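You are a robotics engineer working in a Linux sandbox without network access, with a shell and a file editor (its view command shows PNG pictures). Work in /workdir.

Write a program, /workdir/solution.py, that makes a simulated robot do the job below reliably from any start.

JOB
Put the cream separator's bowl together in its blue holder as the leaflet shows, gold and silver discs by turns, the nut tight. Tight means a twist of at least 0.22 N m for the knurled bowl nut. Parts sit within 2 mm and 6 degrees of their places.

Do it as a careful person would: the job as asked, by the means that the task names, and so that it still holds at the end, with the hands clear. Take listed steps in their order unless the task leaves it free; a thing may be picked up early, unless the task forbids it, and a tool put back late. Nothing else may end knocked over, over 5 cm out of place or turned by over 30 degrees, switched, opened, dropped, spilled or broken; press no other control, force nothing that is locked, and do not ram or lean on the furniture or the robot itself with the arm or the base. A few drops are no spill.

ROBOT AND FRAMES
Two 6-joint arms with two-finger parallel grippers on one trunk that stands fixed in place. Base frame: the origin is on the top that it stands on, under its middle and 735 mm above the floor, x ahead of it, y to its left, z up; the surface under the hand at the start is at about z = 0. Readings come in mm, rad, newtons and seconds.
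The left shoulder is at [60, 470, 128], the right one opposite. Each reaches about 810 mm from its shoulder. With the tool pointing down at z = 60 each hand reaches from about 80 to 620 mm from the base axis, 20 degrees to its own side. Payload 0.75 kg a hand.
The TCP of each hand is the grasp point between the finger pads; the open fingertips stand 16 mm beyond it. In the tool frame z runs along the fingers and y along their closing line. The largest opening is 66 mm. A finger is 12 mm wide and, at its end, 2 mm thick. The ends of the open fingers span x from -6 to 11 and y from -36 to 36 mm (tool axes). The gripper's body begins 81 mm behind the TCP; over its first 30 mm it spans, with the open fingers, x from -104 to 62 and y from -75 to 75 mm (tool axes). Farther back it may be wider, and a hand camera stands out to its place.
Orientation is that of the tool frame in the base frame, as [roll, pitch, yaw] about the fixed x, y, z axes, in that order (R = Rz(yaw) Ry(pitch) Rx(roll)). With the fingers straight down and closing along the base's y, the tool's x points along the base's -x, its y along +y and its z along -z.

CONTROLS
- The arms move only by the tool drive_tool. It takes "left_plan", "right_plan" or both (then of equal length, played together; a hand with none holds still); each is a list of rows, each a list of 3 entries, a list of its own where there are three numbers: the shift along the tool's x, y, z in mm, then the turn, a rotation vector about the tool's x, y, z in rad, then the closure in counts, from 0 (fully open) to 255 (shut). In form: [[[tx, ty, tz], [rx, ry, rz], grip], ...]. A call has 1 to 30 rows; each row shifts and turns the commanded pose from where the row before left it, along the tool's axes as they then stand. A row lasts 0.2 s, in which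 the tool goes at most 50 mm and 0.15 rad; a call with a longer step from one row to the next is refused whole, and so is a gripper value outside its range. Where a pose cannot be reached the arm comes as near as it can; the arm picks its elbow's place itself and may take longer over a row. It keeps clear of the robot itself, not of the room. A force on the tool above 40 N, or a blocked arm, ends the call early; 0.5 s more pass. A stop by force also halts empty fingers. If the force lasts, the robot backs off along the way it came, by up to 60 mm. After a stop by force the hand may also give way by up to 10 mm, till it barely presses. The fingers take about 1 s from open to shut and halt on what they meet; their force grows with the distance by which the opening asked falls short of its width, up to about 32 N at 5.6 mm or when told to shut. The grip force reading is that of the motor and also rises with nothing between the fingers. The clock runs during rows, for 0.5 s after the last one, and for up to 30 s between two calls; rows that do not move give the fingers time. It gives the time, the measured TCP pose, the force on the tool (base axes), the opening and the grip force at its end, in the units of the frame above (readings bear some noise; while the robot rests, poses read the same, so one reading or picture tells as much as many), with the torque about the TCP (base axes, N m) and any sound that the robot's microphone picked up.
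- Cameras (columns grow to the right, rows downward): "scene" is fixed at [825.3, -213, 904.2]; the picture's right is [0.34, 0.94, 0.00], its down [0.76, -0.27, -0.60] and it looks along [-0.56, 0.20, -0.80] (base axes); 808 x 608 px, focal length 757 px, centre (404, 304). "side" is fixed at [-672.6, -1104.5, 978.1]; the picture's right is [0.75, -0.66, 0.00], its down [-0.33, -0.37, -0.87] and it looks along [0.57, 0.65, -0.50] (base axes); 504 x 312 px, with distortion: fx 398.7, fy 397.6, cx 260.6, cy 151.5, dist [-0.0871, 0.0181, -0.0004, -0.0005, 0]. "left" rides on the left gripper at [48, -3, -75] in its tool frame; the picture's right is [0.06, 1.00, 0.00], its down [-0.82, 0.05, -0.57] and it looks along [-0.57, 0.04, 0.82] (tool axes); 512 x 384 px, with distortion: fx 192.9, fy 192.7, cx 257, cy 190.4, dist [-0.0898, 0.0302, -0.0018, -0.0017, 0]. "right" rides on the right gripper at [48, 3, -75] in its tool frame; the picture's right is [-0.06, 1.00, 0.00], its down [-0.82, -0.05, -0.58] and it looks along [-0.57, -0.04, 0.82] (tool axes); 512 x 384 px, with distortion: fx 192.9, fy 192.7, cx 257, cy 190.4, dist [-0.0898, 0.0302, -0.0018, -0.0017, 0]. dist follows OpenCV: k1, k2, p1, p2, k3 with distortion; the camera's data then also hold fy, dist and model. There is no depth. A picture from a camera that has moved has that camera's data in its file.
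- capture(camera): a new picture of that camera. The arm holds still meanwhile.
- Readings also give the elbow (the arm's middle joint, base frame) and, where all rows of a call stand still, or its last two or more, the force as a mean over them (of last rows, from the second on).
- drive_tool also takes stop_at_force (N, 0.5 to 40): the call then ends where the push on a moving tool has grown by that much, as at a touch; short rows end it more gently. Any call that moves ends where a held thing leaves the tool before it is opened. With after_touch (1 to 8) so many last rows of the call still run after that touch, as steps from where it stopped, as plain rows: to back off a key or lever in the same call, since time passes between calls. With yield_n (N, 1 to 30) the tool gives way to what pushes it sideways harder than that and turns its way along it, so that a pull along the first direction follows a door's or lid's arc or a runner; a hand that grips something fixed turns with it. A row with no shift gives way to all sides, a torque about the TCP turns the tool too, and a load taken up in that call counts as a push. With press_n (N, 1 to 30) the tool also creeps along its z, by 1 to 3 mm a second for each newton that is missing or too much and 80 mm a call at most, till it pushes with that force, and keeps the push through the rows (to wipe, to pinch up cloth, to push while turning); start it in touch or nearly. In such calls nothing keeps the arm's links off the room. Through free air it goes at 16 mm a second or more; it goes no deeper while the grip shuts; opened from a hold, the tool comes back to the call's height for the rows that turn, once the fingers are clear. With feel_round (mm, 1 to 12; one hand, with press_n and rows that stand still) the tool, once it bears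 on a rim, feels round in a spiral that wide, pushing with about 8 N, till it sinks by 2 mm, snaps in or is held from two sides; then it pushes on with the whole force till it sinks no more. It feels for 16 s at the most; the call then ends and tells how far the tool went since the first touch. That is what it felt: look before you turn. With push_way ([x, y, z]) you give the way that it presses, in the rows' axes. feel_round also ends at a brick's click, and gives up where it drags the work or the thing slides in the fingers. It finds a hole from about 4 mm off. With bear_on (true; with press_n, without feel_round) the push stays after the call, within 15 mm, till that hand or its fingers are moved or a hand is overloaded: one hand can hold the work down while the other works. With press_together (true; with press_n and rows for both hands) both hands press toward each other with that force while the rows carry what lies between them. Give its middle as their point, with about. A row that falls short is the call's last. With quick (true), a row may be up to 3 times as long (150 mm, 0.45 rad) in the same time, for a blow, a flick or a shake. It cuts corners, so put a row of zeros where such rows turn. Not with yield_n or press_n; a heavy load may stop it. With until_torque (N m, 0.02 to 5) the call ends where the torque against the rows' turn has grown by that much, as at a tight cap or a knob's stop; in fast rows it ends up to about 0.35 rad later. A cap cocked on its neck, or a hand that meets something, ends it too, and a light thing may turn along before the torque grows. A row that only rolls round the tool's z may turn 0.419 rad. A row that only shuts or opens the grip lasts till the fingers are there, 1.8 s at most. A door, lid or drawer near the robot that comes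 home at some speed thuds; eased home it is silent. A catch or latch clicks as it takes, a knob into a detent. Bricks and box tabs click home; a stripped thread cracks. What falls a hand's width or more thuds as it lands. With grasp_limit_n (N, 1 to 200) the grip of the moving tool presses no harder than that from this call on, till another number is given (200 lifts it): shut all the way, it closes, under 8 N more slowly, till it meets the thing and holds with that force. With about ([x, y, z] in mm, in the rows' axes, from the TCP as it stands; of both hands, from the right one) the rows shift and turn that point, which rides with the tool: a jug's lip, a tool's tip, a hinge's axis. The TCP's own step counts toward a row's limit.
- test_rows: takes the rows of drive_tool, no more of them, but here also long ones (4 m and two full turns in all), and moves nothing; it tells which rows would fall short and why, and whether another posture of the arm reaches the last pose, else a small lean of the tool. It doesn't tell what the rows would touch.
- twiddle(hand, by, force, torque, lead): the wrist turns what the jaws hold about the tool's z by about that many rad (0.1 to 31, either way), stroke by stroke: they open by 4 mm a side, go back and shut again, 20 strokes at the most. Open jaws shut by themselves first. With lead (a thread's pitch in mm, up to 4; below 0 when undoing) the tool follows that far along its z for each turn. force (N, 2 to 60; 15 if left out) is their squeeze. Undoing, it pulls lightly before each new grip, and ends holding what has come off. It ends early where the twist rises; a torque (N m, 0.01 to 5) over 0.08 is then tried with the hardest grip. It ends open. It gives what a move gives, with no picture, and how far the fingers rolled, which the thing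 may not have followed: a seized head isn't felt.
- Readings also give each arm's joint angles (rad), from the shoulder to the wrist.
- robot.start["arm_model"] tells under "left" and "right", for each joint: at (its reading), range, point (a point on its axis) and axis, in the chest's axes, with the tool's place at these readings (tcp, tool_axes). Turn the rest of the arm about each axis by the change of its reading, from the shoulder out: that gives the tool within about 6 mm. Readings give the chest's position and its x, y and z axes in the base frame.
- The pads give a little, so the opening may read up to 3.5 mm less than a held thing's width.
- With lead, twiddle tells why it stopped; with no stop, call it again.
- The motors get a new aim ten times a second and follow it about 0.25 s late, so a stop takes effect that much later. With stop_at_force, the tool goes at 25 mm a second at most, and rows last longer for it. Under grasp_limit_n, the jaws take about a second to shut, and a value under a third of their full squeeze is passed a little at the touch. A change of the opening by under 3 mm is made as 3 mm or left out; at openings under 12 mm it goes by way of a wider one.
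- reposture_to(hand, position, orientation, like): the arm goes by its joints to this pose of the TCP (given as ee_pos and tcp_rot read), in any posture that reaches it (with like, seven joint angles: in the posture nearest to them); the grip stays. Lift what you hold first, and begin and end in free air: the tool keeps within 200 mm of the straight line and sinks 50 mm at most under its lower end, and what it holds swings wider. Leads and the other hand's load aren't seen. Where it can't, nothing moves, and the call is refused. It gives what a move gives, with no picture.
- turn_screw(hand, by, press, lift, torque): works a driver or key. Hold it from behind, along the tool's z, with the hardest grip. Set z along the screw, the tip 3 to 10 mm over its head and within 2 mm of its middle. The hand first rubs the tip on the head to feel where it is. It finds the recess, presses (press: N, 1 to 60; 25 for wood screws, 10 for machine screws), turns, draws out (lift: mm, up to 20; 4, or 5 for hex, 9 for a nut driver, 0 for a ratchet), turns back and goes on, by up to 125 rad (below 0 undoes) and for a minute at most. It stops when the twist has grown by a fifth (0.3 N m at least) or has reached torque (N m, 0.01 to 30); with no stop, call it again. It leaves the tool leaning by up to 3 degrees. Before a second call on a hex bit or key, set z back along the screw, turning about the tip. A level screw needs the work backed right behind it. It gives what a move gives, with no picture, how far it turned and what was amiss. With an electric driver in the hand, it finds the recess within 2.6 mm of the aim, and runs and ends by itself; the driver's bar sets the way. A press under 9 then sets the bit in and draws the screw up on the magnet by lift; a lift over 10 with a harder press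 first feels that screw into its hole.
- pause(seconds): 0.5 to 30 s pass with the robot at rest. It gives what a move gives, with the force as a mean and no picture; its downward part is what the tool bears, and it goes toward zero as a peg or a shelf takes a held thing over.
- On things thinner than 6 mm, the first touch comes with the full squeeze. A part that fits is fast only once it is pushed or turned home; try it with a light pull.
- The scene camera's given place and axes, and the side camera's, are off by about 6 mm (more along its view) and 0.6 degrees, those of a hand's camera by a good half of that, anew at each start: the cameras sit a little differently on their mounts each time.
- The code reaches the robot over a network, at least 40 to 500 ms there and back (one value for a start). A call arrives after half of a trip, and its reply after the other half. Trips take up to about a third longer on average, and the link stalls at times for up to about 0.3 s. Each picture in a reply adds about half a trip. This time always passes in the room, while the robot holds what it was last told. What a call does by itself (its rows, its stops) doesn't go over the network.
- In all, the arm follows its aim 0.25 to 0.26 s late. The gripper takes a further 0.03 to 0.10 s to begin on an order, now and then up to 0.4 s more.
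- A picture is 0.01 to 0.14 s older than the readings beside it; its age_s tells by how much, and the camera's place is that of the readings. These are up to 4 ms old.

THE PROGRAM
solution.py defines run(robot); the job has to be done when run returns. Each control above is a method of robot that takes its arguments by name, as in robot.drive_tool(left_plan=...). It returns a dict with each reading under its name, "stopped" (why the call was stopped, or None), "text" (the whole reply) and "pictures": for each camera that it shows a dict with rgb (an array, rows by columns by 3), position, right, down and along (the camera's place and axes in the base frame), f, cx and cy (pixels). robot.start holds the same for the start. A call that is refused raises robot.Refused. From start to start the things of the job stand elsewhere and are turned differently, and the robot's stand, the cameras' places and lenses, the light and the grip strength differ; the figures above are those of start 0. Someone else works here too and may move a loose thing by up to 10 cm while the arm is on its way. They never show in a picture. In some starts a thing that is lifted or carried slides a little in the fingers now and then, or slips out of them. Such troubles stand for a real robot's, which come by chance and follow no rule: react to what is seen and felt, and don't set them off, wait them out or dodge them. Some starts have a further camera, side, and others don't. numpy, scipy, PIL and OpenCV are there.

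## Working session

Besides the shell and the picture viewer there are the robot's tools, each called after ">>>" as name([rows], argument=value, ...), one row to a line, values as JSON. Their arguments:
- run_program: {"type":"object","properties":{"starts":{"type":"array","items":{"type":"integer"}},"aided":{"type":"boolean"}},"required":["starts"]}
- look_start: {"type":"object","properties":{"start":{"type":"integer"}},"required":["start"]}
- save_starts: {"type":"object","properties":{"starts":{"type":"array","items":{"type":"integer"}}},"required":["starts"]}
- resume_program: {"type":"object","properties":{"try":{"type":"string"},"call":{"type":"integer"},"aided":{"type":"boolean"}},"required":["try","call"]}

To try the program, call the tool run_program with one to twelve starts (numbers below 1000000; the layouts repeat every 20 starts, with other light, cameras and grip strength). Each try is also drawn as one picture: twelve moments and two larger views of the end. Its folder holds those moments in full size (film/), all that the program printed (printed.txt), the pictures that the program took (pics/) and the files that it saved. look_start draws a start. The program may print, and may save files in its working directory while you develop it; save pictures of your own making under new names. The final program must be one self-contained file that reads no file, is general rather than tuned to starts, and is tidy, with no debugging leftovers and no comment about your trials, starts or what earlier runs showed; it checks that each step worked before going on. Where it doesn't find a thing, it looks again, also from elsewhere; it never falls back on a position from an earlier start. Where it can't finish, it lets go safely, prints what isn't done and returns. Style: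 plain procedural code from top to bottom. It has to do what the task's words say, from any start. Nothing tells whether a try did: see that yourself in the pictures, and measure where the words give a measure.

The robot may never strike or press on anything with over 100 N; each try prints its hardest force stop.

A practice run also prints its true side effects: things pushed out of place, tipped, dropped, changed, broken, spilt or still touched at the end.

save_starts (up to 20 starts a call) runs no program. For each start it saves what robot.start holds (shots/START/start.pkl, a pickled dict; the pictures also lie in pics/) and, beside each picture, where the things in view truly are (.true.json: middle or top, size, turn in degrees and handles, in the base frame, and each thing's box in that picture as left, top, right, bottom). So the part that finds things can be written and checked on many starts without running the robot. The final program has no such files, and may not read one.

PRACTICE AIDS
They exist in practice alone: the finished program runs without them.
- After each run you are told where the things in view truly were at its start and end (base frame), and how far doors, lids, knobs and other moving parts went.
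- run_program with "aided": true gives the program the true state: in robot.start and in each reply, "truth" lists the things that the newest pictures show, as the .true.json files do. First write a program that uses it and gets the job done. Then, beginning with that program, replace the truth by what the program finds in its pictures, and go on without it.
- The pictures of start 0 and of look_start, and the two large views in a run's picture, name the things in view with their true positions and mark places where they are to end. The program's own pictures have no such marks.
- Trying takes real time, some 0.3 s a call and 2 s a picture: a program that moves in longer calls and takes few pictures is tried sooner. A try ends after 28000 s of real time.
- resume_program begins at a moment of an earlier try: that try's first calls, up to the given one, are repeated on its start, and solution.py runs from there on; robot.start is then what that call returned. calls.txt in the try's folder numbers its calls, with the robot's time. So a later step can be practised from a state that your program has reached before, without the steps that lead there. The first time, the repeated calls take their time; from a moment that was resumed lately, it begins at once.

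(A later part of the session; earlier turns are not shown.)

View /workdir/dev/m0.png

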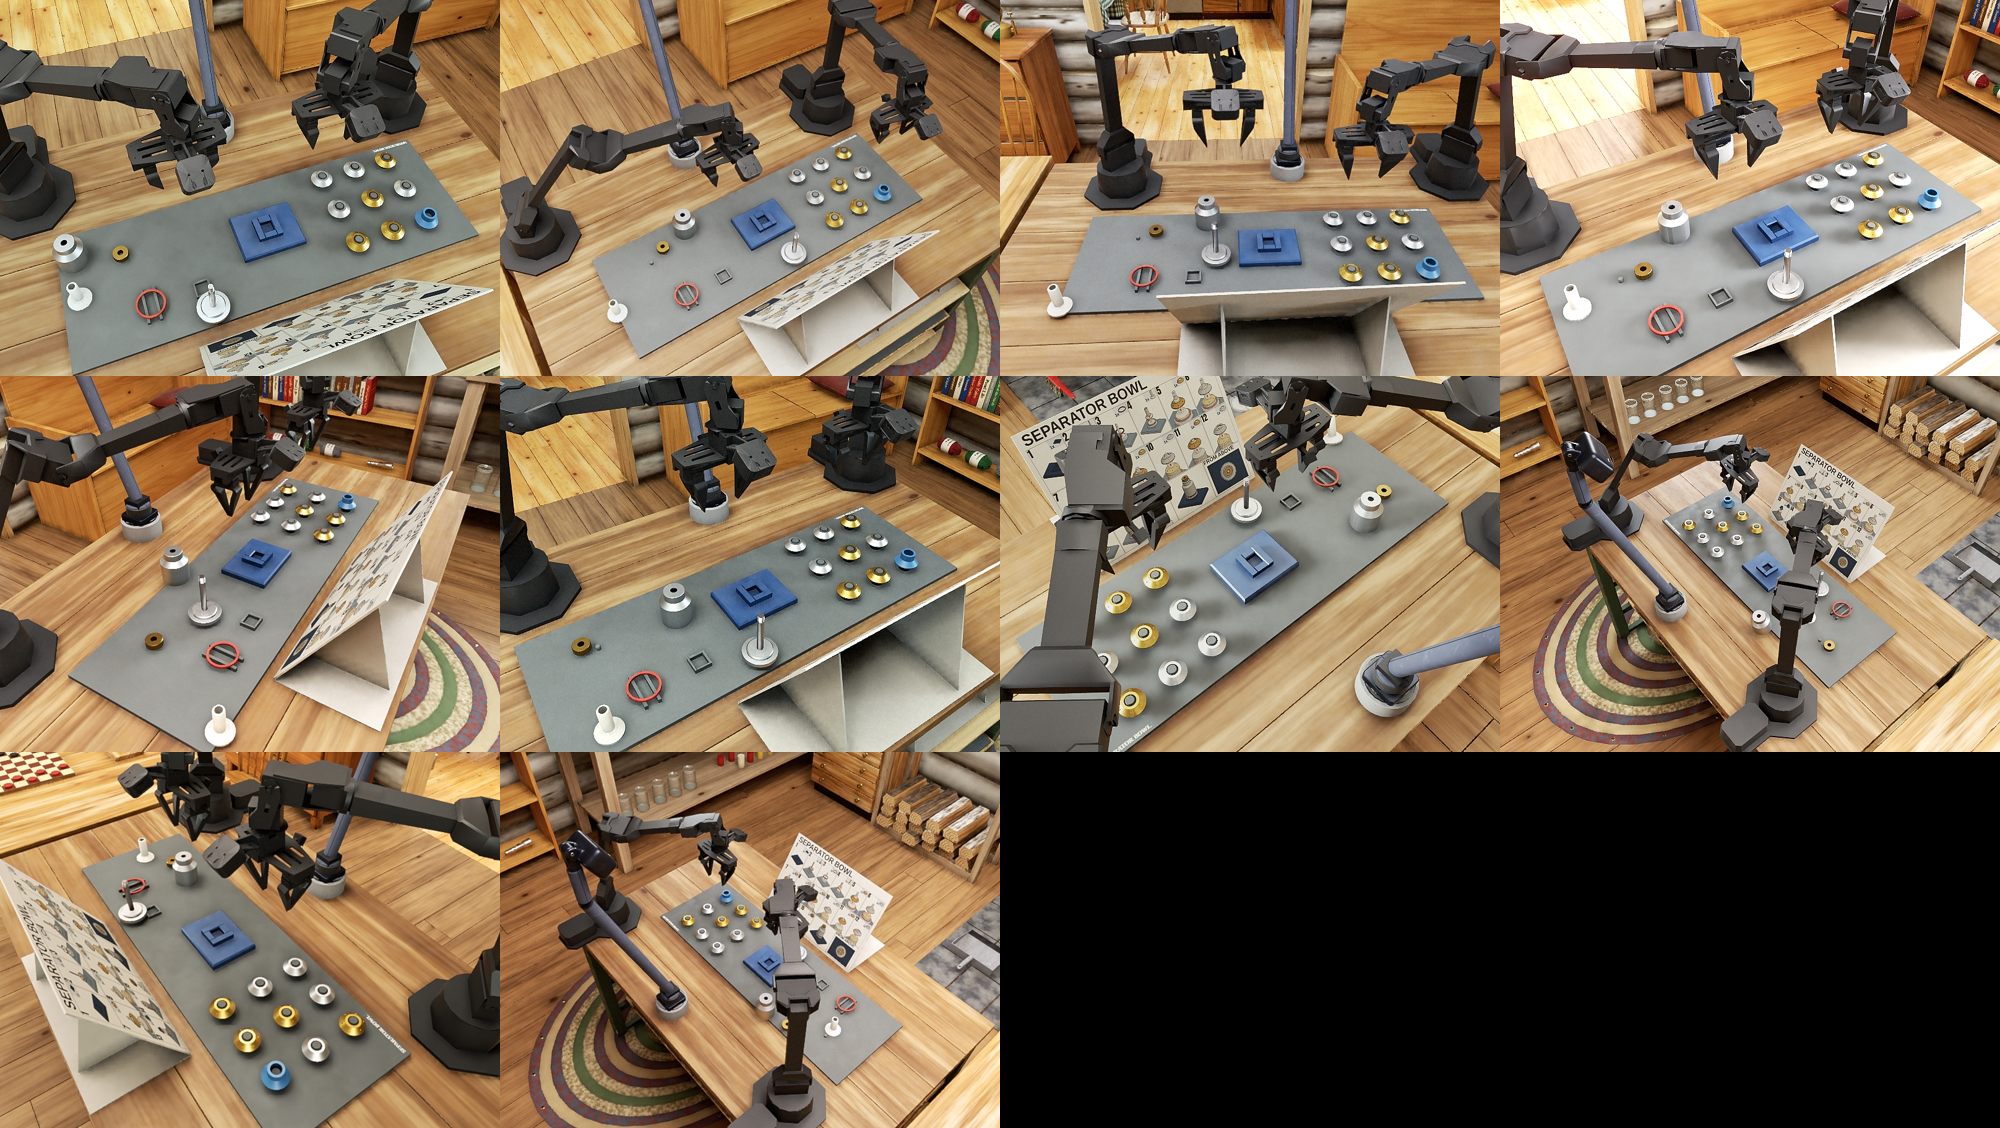

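View /workdir/dev/m1.png

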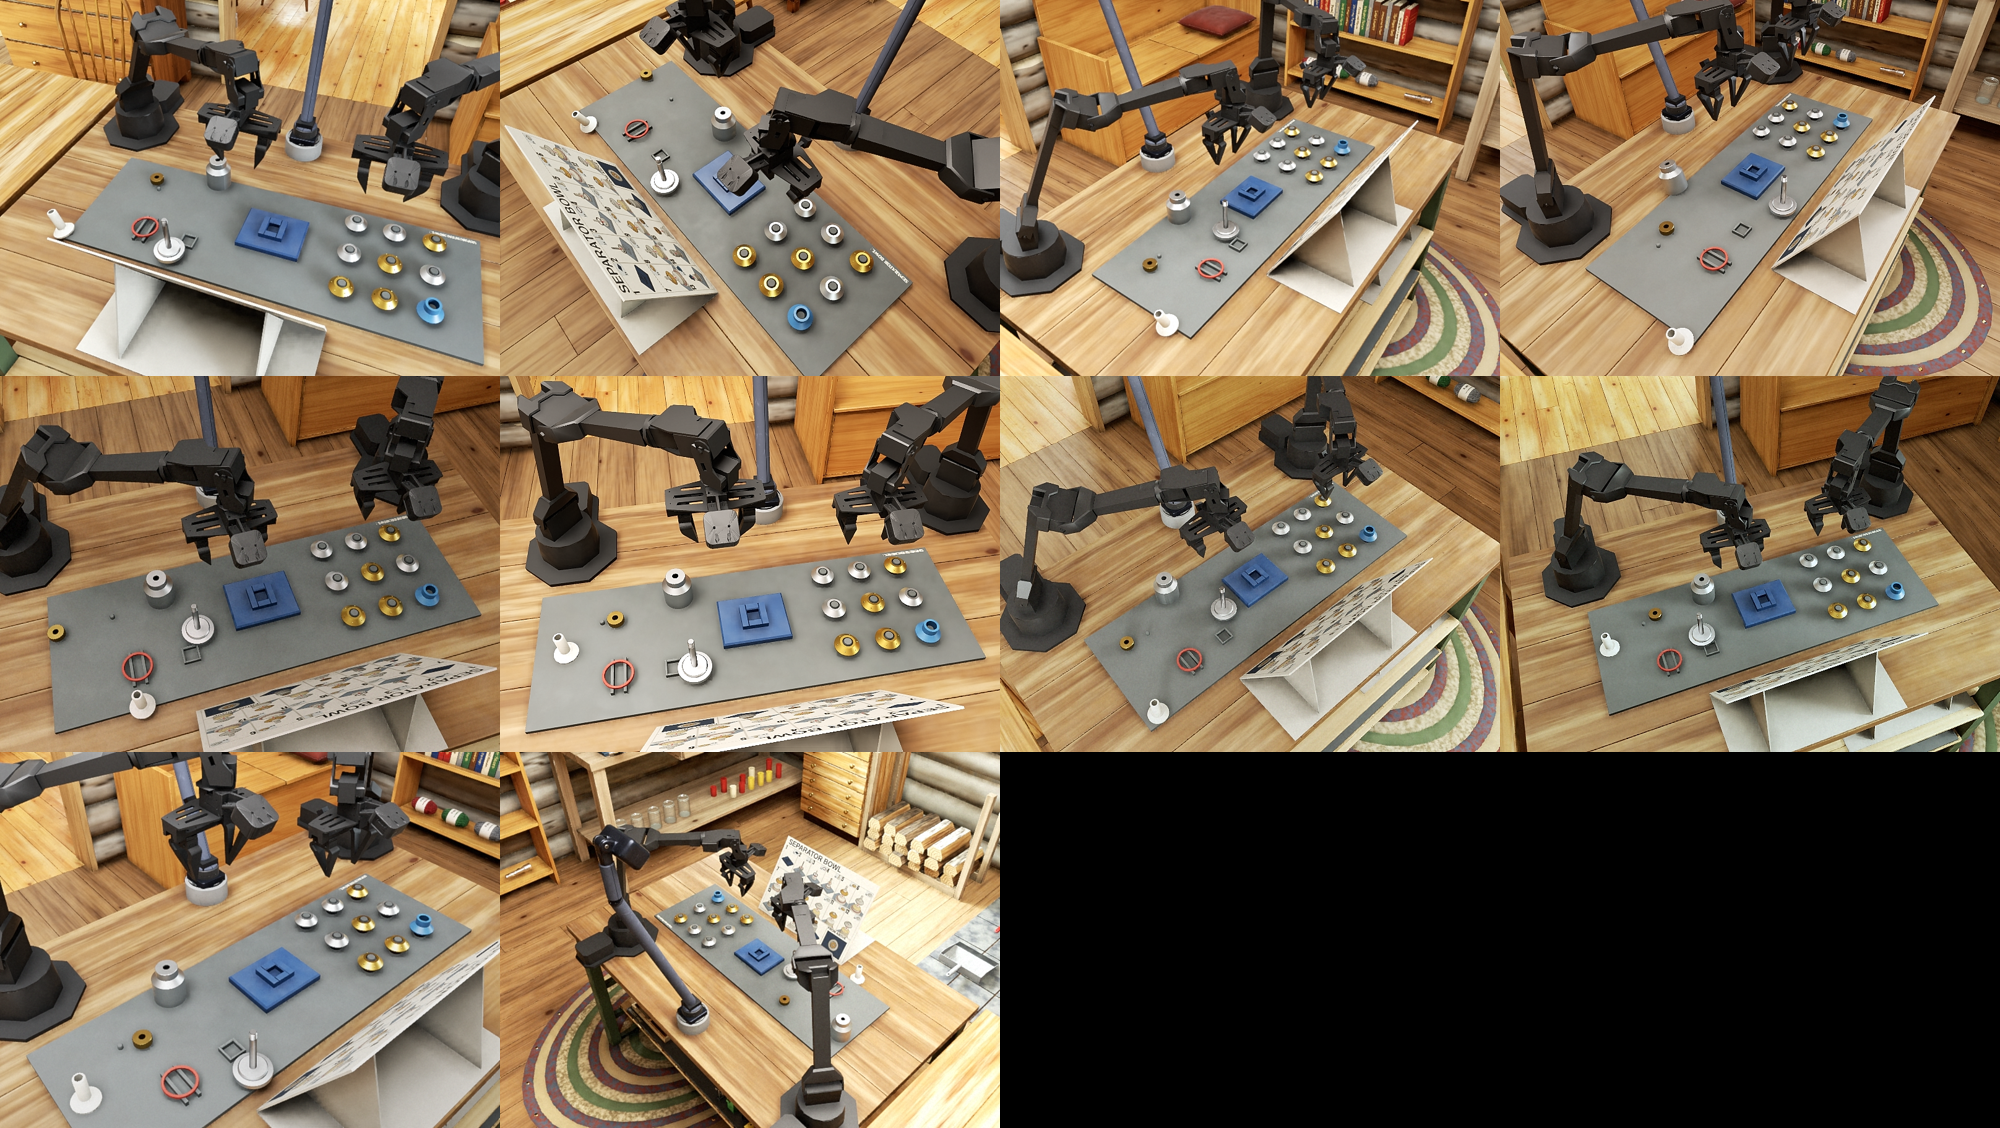

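```bash
cd /workdir; cat > solution.py <<'EOF'
import numpy as np, os, sys
from scipy.spatial.transform import Rotation as Rot

def Rof(rpy): return Rot.from_euler('xyz', rpy).as_matrix()
DOWN = np.diag([-1.,1.,-1.])
def rz(a): return Rot.from_euler('z', a).as_matrix()
def ry(a): return Rot.from_euler('y', a).as_matrix()

def run(robot):
    print(os.getcwd(), os.listdir('.'), os.path.exists('/workdir/dev'), sys.version)
    print([a for a in dir(robot) if not a.startswith('_')])
    st = robot.start
    cmd = {h: [np.array(st[h+'_ee_pos']), Rof(st[h+'_tcp_rot'])] for h in ('left','right')}
    def go(h, p, R, grip=0, step=40):
        p0, R0 = cmd[h]
        p = np.array(p, float)
        rv = Rot.from_matrix(R0.T @ R).as_rotvec()
        n = int(max(1, np.ceil(np.linalg.norm(p-p0)/step), np.ceil(np.linalg.norm(rv)/0.14)))
        rows = []
        Rc = R0
        for i in range(n):
            rows.append([list(Rc.T @ (p-p0)/n), list(rv/n), grip])
            Rc = Rc @ Rot.from_rotvec(rv/n).as_matrix()
        rows += [[[0,0,0],[0,0,0],grip]]*2
        r = robot.drive_tool(**{h+'_plan': rows})
        cmd[h] = [p, R]
        Rm = Rof(r[h+'_tcp_rot'])
        print(h, 'cmd', p, 'err', np.round(np.array(r[h+'_ee_pos'])-p,1), np.round(np.degrees(Rot.from_matrix(Rm@R.T).as_rotvec()),2), r['stopped'], list(r['pictures']), r[h+'_ft_force'], r['time_s'])
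        return r
    r = go('left', [330, 300, 260], DOWN)
    print(r['text'])
    for y in (-90, 15, 120):
        for z in (200, 120):
            r = go('right', [440, y, z+30], ry(-0.5) @ DOWN)
            c = robot.capture(camera='right')
    print(c['text']); print(c.keys())
    for p in ([335,15,140],[335,15,80],[415,-260,120],[415,-260,60],[353,-391,130],[261,-390,150],[285,-295,80],[464,-147,170],[400,-147,170]):
        r = go('right', [p[0],p[1],200], DOWN)
        r = go('right', p, DOWN)
        c = robot.capture(camera='right')
        r = go('right', [p[0],p[1],200], DOWN)
    for p in ([340,270,120],[340,270,70],[430,355,90],[250,185,70]):
        r = go('left', p, DOWN)
        c = robot.capture(camera='left')
    c = robot.capture(camera='scene')
EOF
```

```text
(no output)
```

>>> run_program(starts=[0], aided=true)

```text
start 0: the program ran to its end; ended at 63 s after 58 calls; force stops 1, the hardest at 51 N; side effects: none; picture: runs/002_start0/film.png
truly, at the start (base frame, mm): bowl spindle middle [464.0, -147.0, 64.0], turned 66.0 degrees; sealing ring middle [415.0, -260.0, 22.0], turned -90.0 degrees; milk distributor middle [353.0, -391.0, 39.0], turned -34.0 degrees; pipped disc middle [340.0, 270.0, 32.0], turned -90.0 degrees; plain disc middle [250.0, 185.0, 32.0], turned -90.0 degrees; pipped disc middle [250.0, 355.0, 32.0], turned -90.0 degrees; plain disc middle [340.0, 185.0, 32.0], turned -90.0 degrees; pipped disc middle [430.0, 270.0, 32.0], turned -90.0 degrees; plain disc middle [340.0, 355.0, 32.0], turned -90.0 degrees; pipped disc middle [430.0, 185.0, 32.0], turned -90.0 degrees; plain disc middle [250.0, 270.0, 32.0], turned -90.0 degrees; necked top disc middle [430.0, 355.0, 39.0], turned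 -90.0 degrees; bowl hood middle [261.0, -390.0, 46.0], turned 38.0 degrees; knurled bowl nut middle [285.0, -295.0, 18.0], turned -90.0 degrees; separator bowl holder middle [335.0, 15.0, 24.0], turned -90.0 degrees; separator parts board middle [345.0, 15.0, 20.0], turned -90.0 degrees
truly, at the end (base frame, mm): bowl spindle middle [433.0, -113.0, 64.0], turned 65.0 degrees; sealing ring middle [415.0, -260.0, 22.0], turned -90.0 degrees; milk distributor middle [353.0, -391.0, 39.0], turned -34.0 degrees; pipped disc middle [340.0, 270.0, 32.0], turned -90.0 degrees; plain disc middle [250.0, 185.0, 32.0], turned -90.0 degrees; pipped disc middle [250.0, 355.0, 32.0], turned -90.0 degrees; plain disc middle [340.0, 185.0, 32.0], turned -90.0 degrees; pipped disc middle [430.0, 270.0, 32.0], turned -90.0 degrees; plain disc middle [340.0, 355.0, 32.0], turned -90.0 degrees; pipped disc middle [430.0, 185.0, 32.0], turned -90.0 degrees; plain disc middle [250.0, 270.0, 32.0], turned -90.0 degrees; necked top disc middle [430.0, 355.0, 39.0], turned -90.0 degrees; bowl hood middle [261.0, -390.0, 46.0], turned 38.0 degrees; knurled bowl nut middle [285.0, -295.0, 18.0], turned -90.0 degrees; separator parts board middle [345.0, 15.0, 20.0], turned -90.0 degrees; separator bowl holder middle [335.0, 15.0, 24.0], turned -90.0 degrees
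81 -0.17  0.09] None [] [7.5, 2.3, 1.1] 23.9
right cmd [ 415. -260.  120.] err [  6.3 -93.5 -40.2] [ 2.1  -1.32 -0.07] None [] [1.8, 0.0, 3.8] 25.3
right cmd [ 415. -260.  200.] err [ -1.3 -95.9 -53. ] [1.69 0.52 0.2 ] None [] [-0.7, 0.9, -4.6] 26.8
right cmd [ 415. -260.  200.] err [ -1.  -95.9 -52.6] [1.81 0.52 0.2 ] None [] [0.6, 1.9, -4.4] 28.0
right cmd [ 415. -260.   60.] err [  6.7 -94.  -33.7] [ 2.09 -1.32 -0.3 ] None [] [-2.5, -1.4, 19.4] 29.8
right cmd [ 415. -260.  200.] err [ -2.  -95.4 -52.4] [1.81 0.52 0.48] None [] [-0.2, -0.7, -4.9] 31.8
right cmd [ 353. -391.  200.] err [  1.7 -95.9 -50.4] [ 2.33 -0.51  0.22] None [] [6.9, 0.1, 0.8] 33.6
right cmd [ 353. -391.  130.] err [  5.5 -95.7 -46.9] [ 2.21 -1.38 -0.18] None [] [0.8, -0.6, 3.9] 35.0
right cmd [ 353. -391.  200.] err [ -0.1 -94.6 -56.3] [2.61 0.18 0.43] None [] [0.5, 1.3, -4.8] 36.5
right cmd [ 261. -390.  200.] err [  3.7 -95.5 -49.6] [ 2.5  -1.08  0.23] None [] [6.3, 1.0, 0.8] 38.1
right cmd [ 261. -390.  150.] err [  3.6 -96.2 -47.2] [ 2.32 -1.49 -0.06] None [] [2.2, -0.1, 2.6] 39.5
right cmd [ 261. -390.  200.] err [ -1.  -95.9 -56.3] [ 2.61 -0.11  0.32] None [] [0.2, 1.1, -4.5] 41.1
right cmd [ 285. -295.  200.] err [ -4.3 -99.  -48.1] [ 2.1  -0.51  0.33] None [] [-3.8, -2.5, -2.3] 42.7
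right cmd [ 285. -295.   80.] err [  7.1 -92.7 -43.3] [ 2.21 -1.49 -0.01] None [] [0.2, -0.6, 3.0] 44.3
right cmd [ 285. -295.  200.] err [ -0.1 -94.7 -54.7] [ 1.93 -0.1   0.72] None [] [0.8, 0.0, -4.9] 46.0
right cmd [ 464. -147.  200.] err [ -1.6 -97.8 -41.8] [ 1.7  -0.51  0.27] None [] [-9.0, -5.0, -2.9] 48.2
right cmd [ 464. -147.  170.] err [  3.6 -95.2 -35.1] [ 2.1  -1.2   0.23] None [] [1.3, 0.5, 3.2] 49.4
right cmd [ 464. -147.  200.] err [ -1.2 -97.6 -52.3] [1.12 0.58 0.31] None [] [-0.7, -1.2, -4.8] 50.8
right cmd [ 400. -147.  200.] err [  3.2 -97.4 -46.3] [ 1.52 -0.28  0.32] None [] [8.4, 5.4, 1.4] 52.2
right cmd [ 400. -147.  170.] err [  2.5 -96.7 -37.2] [ 2.1  -1.31  0.23] None [] [1.5, 0.0, 3.6] 53.4
right cmd [ 400. -147.  200.] err [ -1.  -98.4 -51.1] [1.01 0.4  0.26] None [] [-0.5, -0.4, -5.4] 54.9
left cmd [340. 270. 120.] err [ 0.  -0.5  4.2] [-0.38 -0.17  0.26] None [] [2.2, 0.0, 3.4] 56.7
left cmd [340. 270.  70.] err [ 1.2 -1.4  1. ] [-0.38 -0.29  0.26] None [] [0.1, -1.1, 2.5] 58.2
left cmd [430. 355.  90.] err [-2.3 -3.2 -2.5] [-0.09  0.46  0.32] None [] [-7.2, 2.1, -1.7] 60.2
left cmd [250. 185.  70.] err [ 0.1  3.7 -3.4] [0.38 0.11 0.09] None [] [-3.3, 5.3, -1.1] 62.8
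```

```bash
cd /workdir; ls runs/002_start0 runs/002_start0/pics; head -60 runs/002_start0/printed.txt; head -30 runs/002_start0/calls.txt | cut -c1-250
```

```text
runs/002_start0:
calls.txt
film
film.png
pics
printed.txt
solution.py

runs/002_start0/pics:
000_left.json
000_left.png
000_right.json
000_right.png
000_scene.json
000_scene.png
000_side.json
000_side.png
003_right.json
003_right.png
006_right.json
006_right.png
008_right.json
008_right.png
010_right.json
010_right.png
012_right.json
012_right.png
015_right.json
015_right.png
018_right.json
018_right.png
023_right.json
023_right.png
028_right.json
028_right.png
033_right.json
033_right.png
038_right.json
038_right.png
042_right.json
042_right.png
047_right.json
047_right.png
052_right.json
052_right.png
057_right.json
057_right.png
060_left.json
060_left.png
062_left.json
062_left.png
065_left.json
065_left.png
067_left.json
067_left.png
068_scene.json
068_scene.png
/workdir/runs/002_start0 ['.link', 'solution.py', 'printed.txt', 'pics'] True 3.13.15 (main, Aug  5 2026, 12:25:43) [GCC 15.3.0]
['Refused', 'start']
left cmd [330. 300. 260.] err [-0.2 -1.2 -2.5] [0.03 0.29 0.21] None [] [5.4, -4.1, 4.0] 2.0
time_s: 2.0
left_ee_pos: [329.8, 298.8, 257.5]
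left_tcp_rot: [3.141, -0.005, -3.138]
left_ft_force: [5.4, -4.1, 4.0]
left_mean force: [5.48, -4.03, 3.36]
left_moment: [0.06, 0.04, 0.08]
left_width: 66.0
left_finger_force: 0.1
left_joint angles: [0.564, -0.126, 0.0, 1.614, 0.003, 1.658, 0.565]
left_elbow: [78.0, 458.0, 432.9]
right_ee_pos: [322.6, -142.6, 265.2]
right_tcp_rot: [-3.124, -0.014, -3.136]
right_ft_force: [-3.7, -3.6, -2.6]
right_mean force: [-2.54, -3.28, -2.58]
right_moment: [0.07, 0.01, 0.02]
right_width: 66.0
right_finger_force: 0.0
right_joint angles: [0.895, 0.244, 0.0, 1.122, 0.0, 1.796, 0.888]
right_elbow: [142.1, -368.2, 405.0]
left joints allow a turn about the tool's z of: [3.491, -2.443]
chest position: [0.2, -0.0, 128.0]
chest axes: [[1.0, 0.0, 0.0], [0.0, 1.0, 0.0], [0.0, 0.0, 1.0]]
right cmd [440. -90. 230.] err [ 0.7 -2.1 -0.6] [-0.33  0.46 -0.27] None [] [-7.0, -10.5, -4.3] 3.8
right cmd [440. -90. 150.] err [ 1.  -1.9  3.3] [ 0.28  0.06 -0.05] None [] [3.2, 3.8, 2.6] 5.3
right cmd [440.  15. 230.] err [  2.3 -22.4 -14.7] [ 0.03  0.23 -0.48] None [] [-4.3, -7.1, -2.1] 7.1
right cmd [440.  15. 150.] err [  4.3 -20.1 -26.3] [-1.04  0.74 -0.12] None [] [10.1, 15.4, 2.2] 8.8
right cmd [440. 120. 230.] err [  2.3 -98.7 -73.8] [-0.08  0.17 -0.65] None [] [-4.3, -6.2, -0.3] 10.1
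right cmd [440. 120. 150.] err [   1.  -100.7  -88.8] [-1.25  0.85 -0.17] None [] [10.4, 16.7, -0.5] 11.8
taken
dict_keys(['stopped', 'text', 'taken', 'truth', 'pictures'])
right cmd [335.  15. 200.] err [  1.  -98.  -79.5] [-0.72  0.23  0.09] None [] [7.0, 9.3, -0.3] 13.8
right cmd [335.  15. 140.] err [  3.4 -95.4 -68.7] [ 0.38 -0.52  0.15] None [] [0.2, 0.8, 3.5] 15.2
right cmd [335.  15. 200.] err [  -0.6 -100.2  -85.4] [-1.35  0.8   0.1 ] None [] [0.0, 0.3, -4.8] 16.7
right cmd [335.  15. 200.] err [  -0.5 -100.   -84.9] [-1.41  0.69  0.1 ] None [] [-1.2, -0.3, -4.4] 17.9
right cmd [335.  15.  80.] err [  3.7 -94.9 -38.5] [ 1.41 -0.97  0.45] stopped in row 5 (right hand): the force on the tool passed its limit at 51 N (the readings are from after the stop); the commanded pose is now the measured one [] [0.3, -0.2, 0.5] 19.5
right cmd [335.  15. 200.] err [  0.6 -99.  -49.4] [ 0.21 -0.29  0.49] None [] [-1.0, 0.3, -5.1] 21.2
right cmd [ 415. -260.  200.] err [  2.7 -94.6 -48.5] [ 1.81 -0.17  0.09] None [] [7.5, 2.3, 1.1] 23.9
right cmd [ 415. -260.  120.] err [  6.3 -93.5 -40.2] [ 2.1  -1.32 -0.07] None [] [1.8, 0.0, 3.8] 25.3
right cmd [ 415. -260.  200.] err [ -1.3 -95.9 -53. ] [1.69 0.52 0.2 ] None [] [-0.7, 0.9, -4.6] 26.8
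right cmd [ 415. -260.  200.] err [ -1.  -95.9 -52.6] [1.81 0.52 0.2 ] None [] [0.6, 1.9, -4.4] 28.0
right cmd [ 415. -260.   60.] err [  6.7 -94.  -33.7] [ 2.09 -1.32 -0.3 ] None [] [-2.5, -1.4, 19.4] 29.8
right cmd [ 415. -260.  200.] err [ -2.  -95.4 -52.4] [1.81 0.52 0.48] None [] [-0.2, -0.7, -4.9] 31.8
right cmd [ 353. -391.  200.] err [  1.7 -95.9 -50.4] [ 2.33 -0.51  0.22] None [] [6.9, 0.1, 0.8] 33.6
right cmd [ 353. -391.  130.] err [  5.5 -95.7 -46.9] [ 2.21 -1.38 -0.18] None [] [0.8, -0.6, 3.9] 35.0
right cmd [ 353. -391.  200.] err [ -0.1 -94.6 -56.3] [2.61 0.18 0.43] None [] [0.5, 1.3, -4.8] 36.5
right cmd [ 261. -390.  200.] err [  3.7 -95.5 -49.6] [ 2.5  -1.08  0.23] None [] [6.3, 1.0, 0.8] 38.1
right cmd [ 261. -390.  150.] err [  3.6 -96.2 -47.2] [ 2.32 -1.49 -0.06] None [] [2.2, -0.1, 2.6] 39.5
right cmd [ 261. -390.  200.] err [ -1.  -95.9 -56.3] [ 2.61 -0.11  0.32] None [] [0.2, 1.1, -4.5] 41.1
right cmd [ 285. -295.  200.] err [ -4.3 -99.  -48.1] [ 2.1  -0.51  0.33] None [] [-3.8, -2.5, -2.3] 42.7
right cmd [ 285. -295.   80.] err [  7.1 -92.7 -43.3] [ 2.21 -1.49 -0.01] None [] [0.2, -0.6, 3.0] 44.3
right cmd [ 285. -295.  200.] err [ -0.1 -94.7 -54.7] [ 1.93 -0.1   0.72] None [] [0.8, 0.0, -4.9] 46.0
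right cmd [ 464. -147.  200.] err [ -1.6 -97.8 -41.8] [ 1.7  -0.51  0.27] None [] [-9.0, -5.0, -2.9] 48.2
right cmd [ 464. -147.  170.] err [  3.6 -95.2 -35.1] [ 2.1  -1.2   0.23] None [] [1.3, 0.5, 3.2] 49.4
right cmd [ 464. -147.  200.] err [ -1.2 -97.6 -52.3] [1.12 0.58 0.31] None [] [-0.7, -1.2, -4.8] 50.8
right cmd [ 400. -147.  200.] err [  3.2 -97.4 -46.3] [ 1.52 -0.28  0.32] None [] [8.4, 5.4, 1.4] 52.2
right cmd [ 400. -147.  170.] err [  2.5 -96.7 -37.2] [ 2.1  -1.31  0.23] None [] [1.5, 0.0, 3.6] 53.4
right cmd [ 400. -147.  200.] err [ -1.  -98.4 -51.1] [1.01 0.4  0.26] None [] [-0.5, -0.4, -5.4] 54.9
1 2.0 s drive_tool
2 3.8 s drive_tool
3 3.9 s capture
4 5.3 s drive_tool
5 5.4 s capture
6 7.1 s drive_tool
7 7.2 s capture
8 8.8 s drive_tool
9 8.9 s capture
10 10.1 s drive_tool
11 10.2 s capture
12 11.8 s drive_tool
13 11.9 s capture
14 13.8 s drive_tool
15 15.2 s drive_tool
16 15.3 s capture
17 16.7 s drive_tool
18 17.9 s drive_tool
19 19.5 s drive_tool
20 19.6 s capture
21 21.2 s drive_tool
22 23.9 s drive_tool
23 25.3 s drive_tool
24 25.4 s capture
25 26.8 s drive_tool
26 28.0 s drive_tool
27 29.8 s drive_tool
28 29.9 s capture
29 31.8 s drive_tool
30 33.6 s drive_tool
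```

View /workdir/runs/002_start0/film.png

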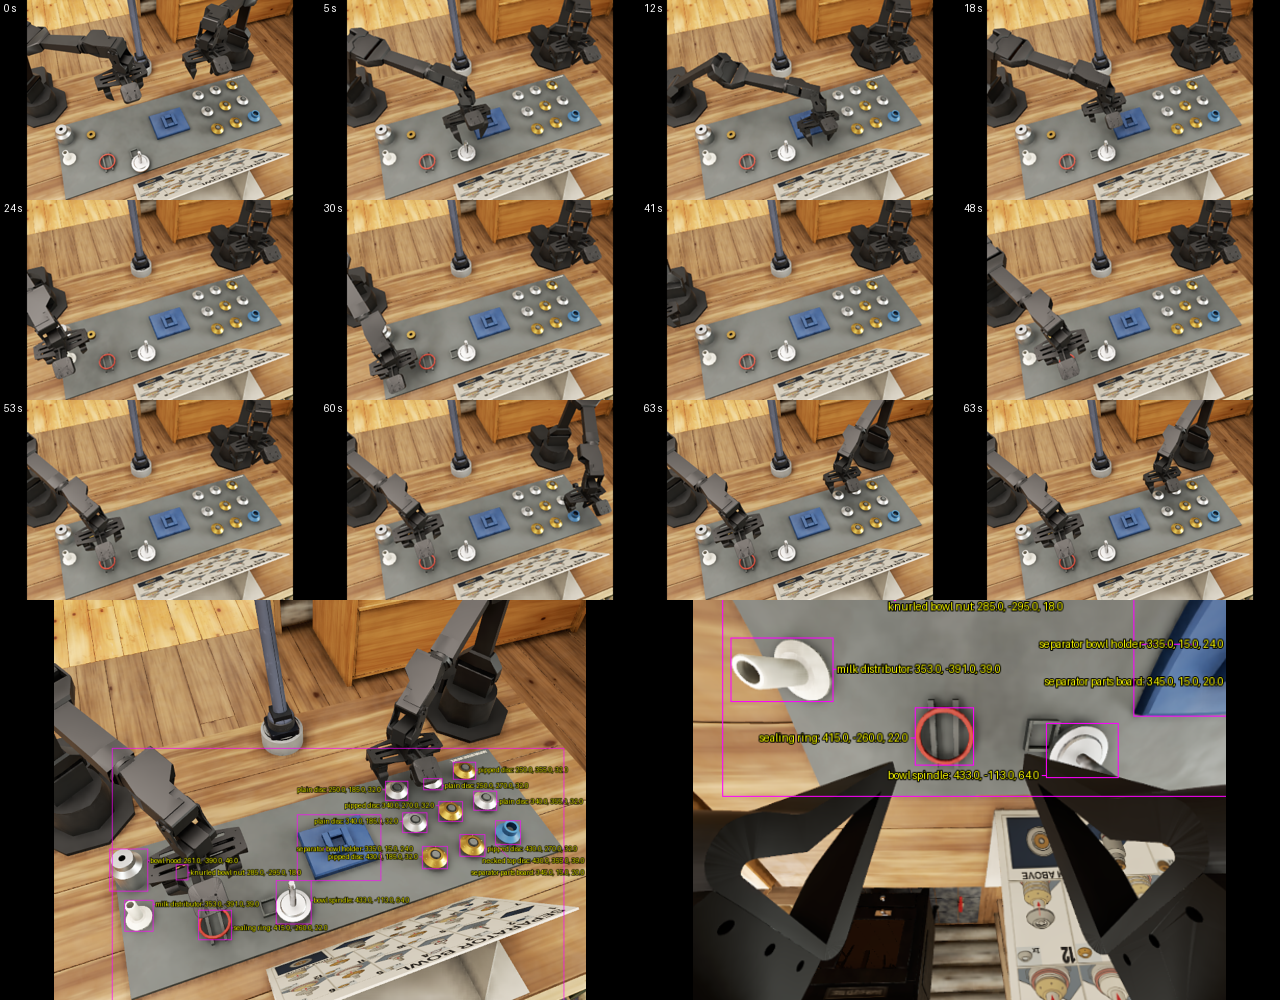

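```bash
cd /workdir; cat > dev/mont.py <<'EOF'
import sys
from PIL import Image, ImageDraw
def mont(files, out, cols=3, scale=1.0, rot=0, crop=None):
    ims=[]
    for f in files:
        im=Image.open(f).convert('RGB')
        if crop: im=im.crop(crop)
        if rot: im=im.rotate(rot,expand=True)
        im=im.resize((int(im.width*scale),int(im.height*scale)),Image.LANCZOS)
        ImageDraw.Draw(im).text((3,3),f.split('/')[-1],fill=(255,255,0))
        ims.append(im)
    w=max(i.width for i in ims); h=max(i.height for i in ims)
    rows=(len(ims)+cols-1)//cols
    W=Image.new('RGB',(cols*w,rows*h))
    for k,im in enumerate(ims): W.paste(im,((k%cols)*w,(k//cols)*h))
    W.save(out)
if __name__=='__main__':
    import argparse
    a=argparse.ArgumentParser(); a.add_argument('files',nargs='+'); a.add_argument('-o',default='/workdir/dev/v.png'); a.add_argument('-c',type=int,default=3); a.add_argument('-s',type=float,default=1); a.add_argument('-r',type=int,default=0); a.add_argument('--crop',type=int,nargs=4)
    x=a.parse_args(); mont(x.files,x.o,x.c,x.s,x.r,x.crop)
EOF
python3 dev/mont.py runs/002_start0/pics/0{03,06,08,10}_right.png -c 2 -s 1.9 -r 180
```

```text
(no output)
```

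View /workdir/dev/v.png

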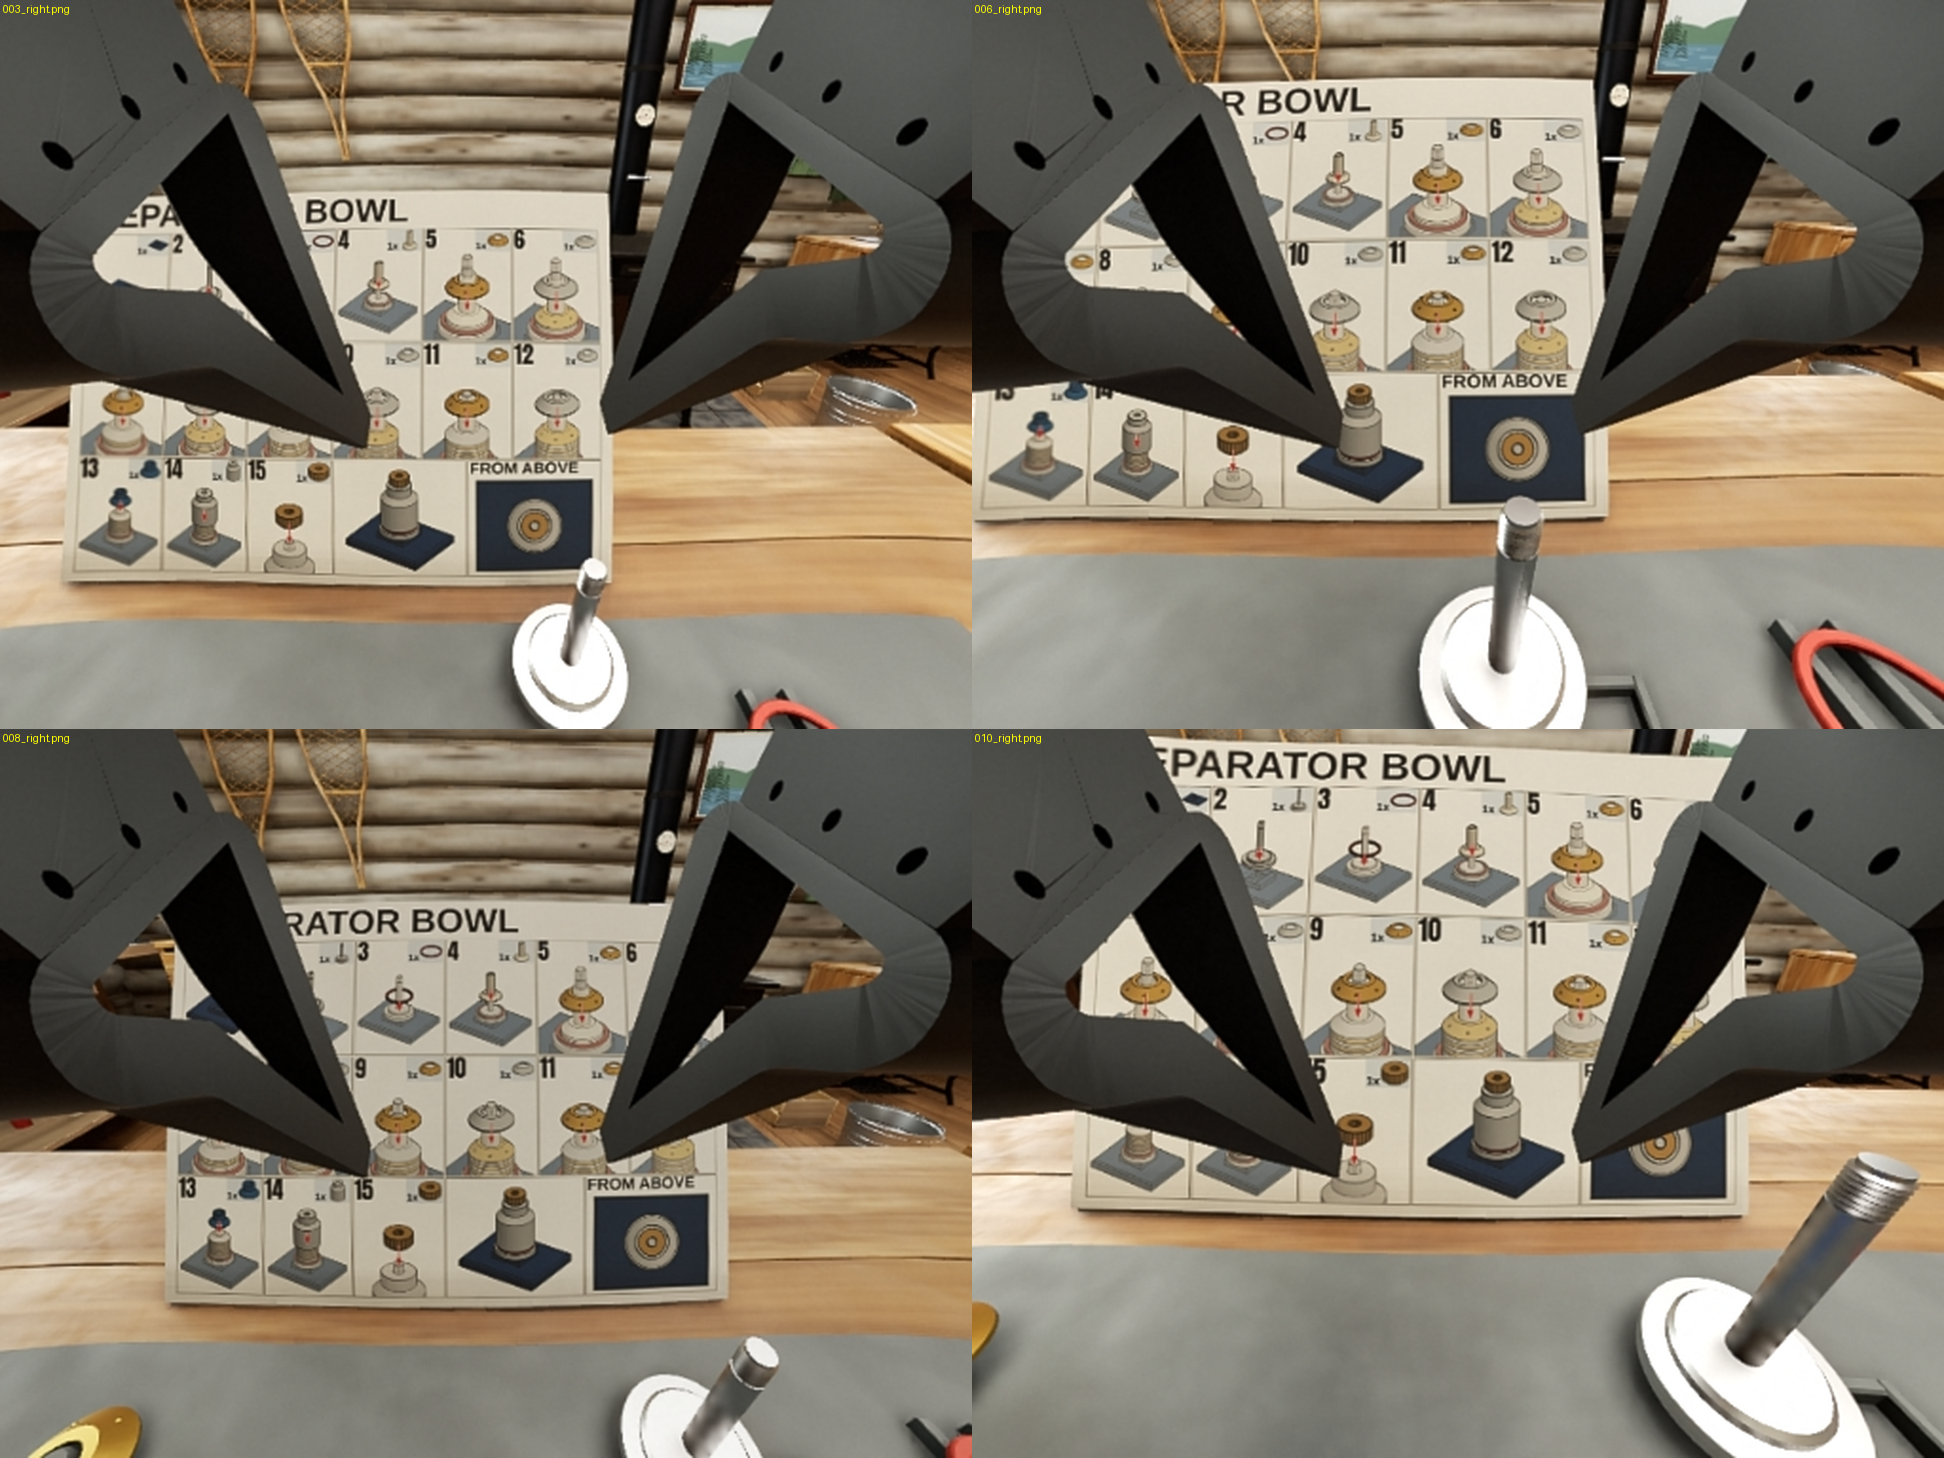

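```bash
cd /workdir; python3 dev/mont.py runs/002_start0/pics/0{18,28,33,42}_right.png runs/002_start0/pics/0{60,62,65,67}_left.png -c 2 -s 1.8 --crop 0 0 512 220
```

```text
(no output)
```

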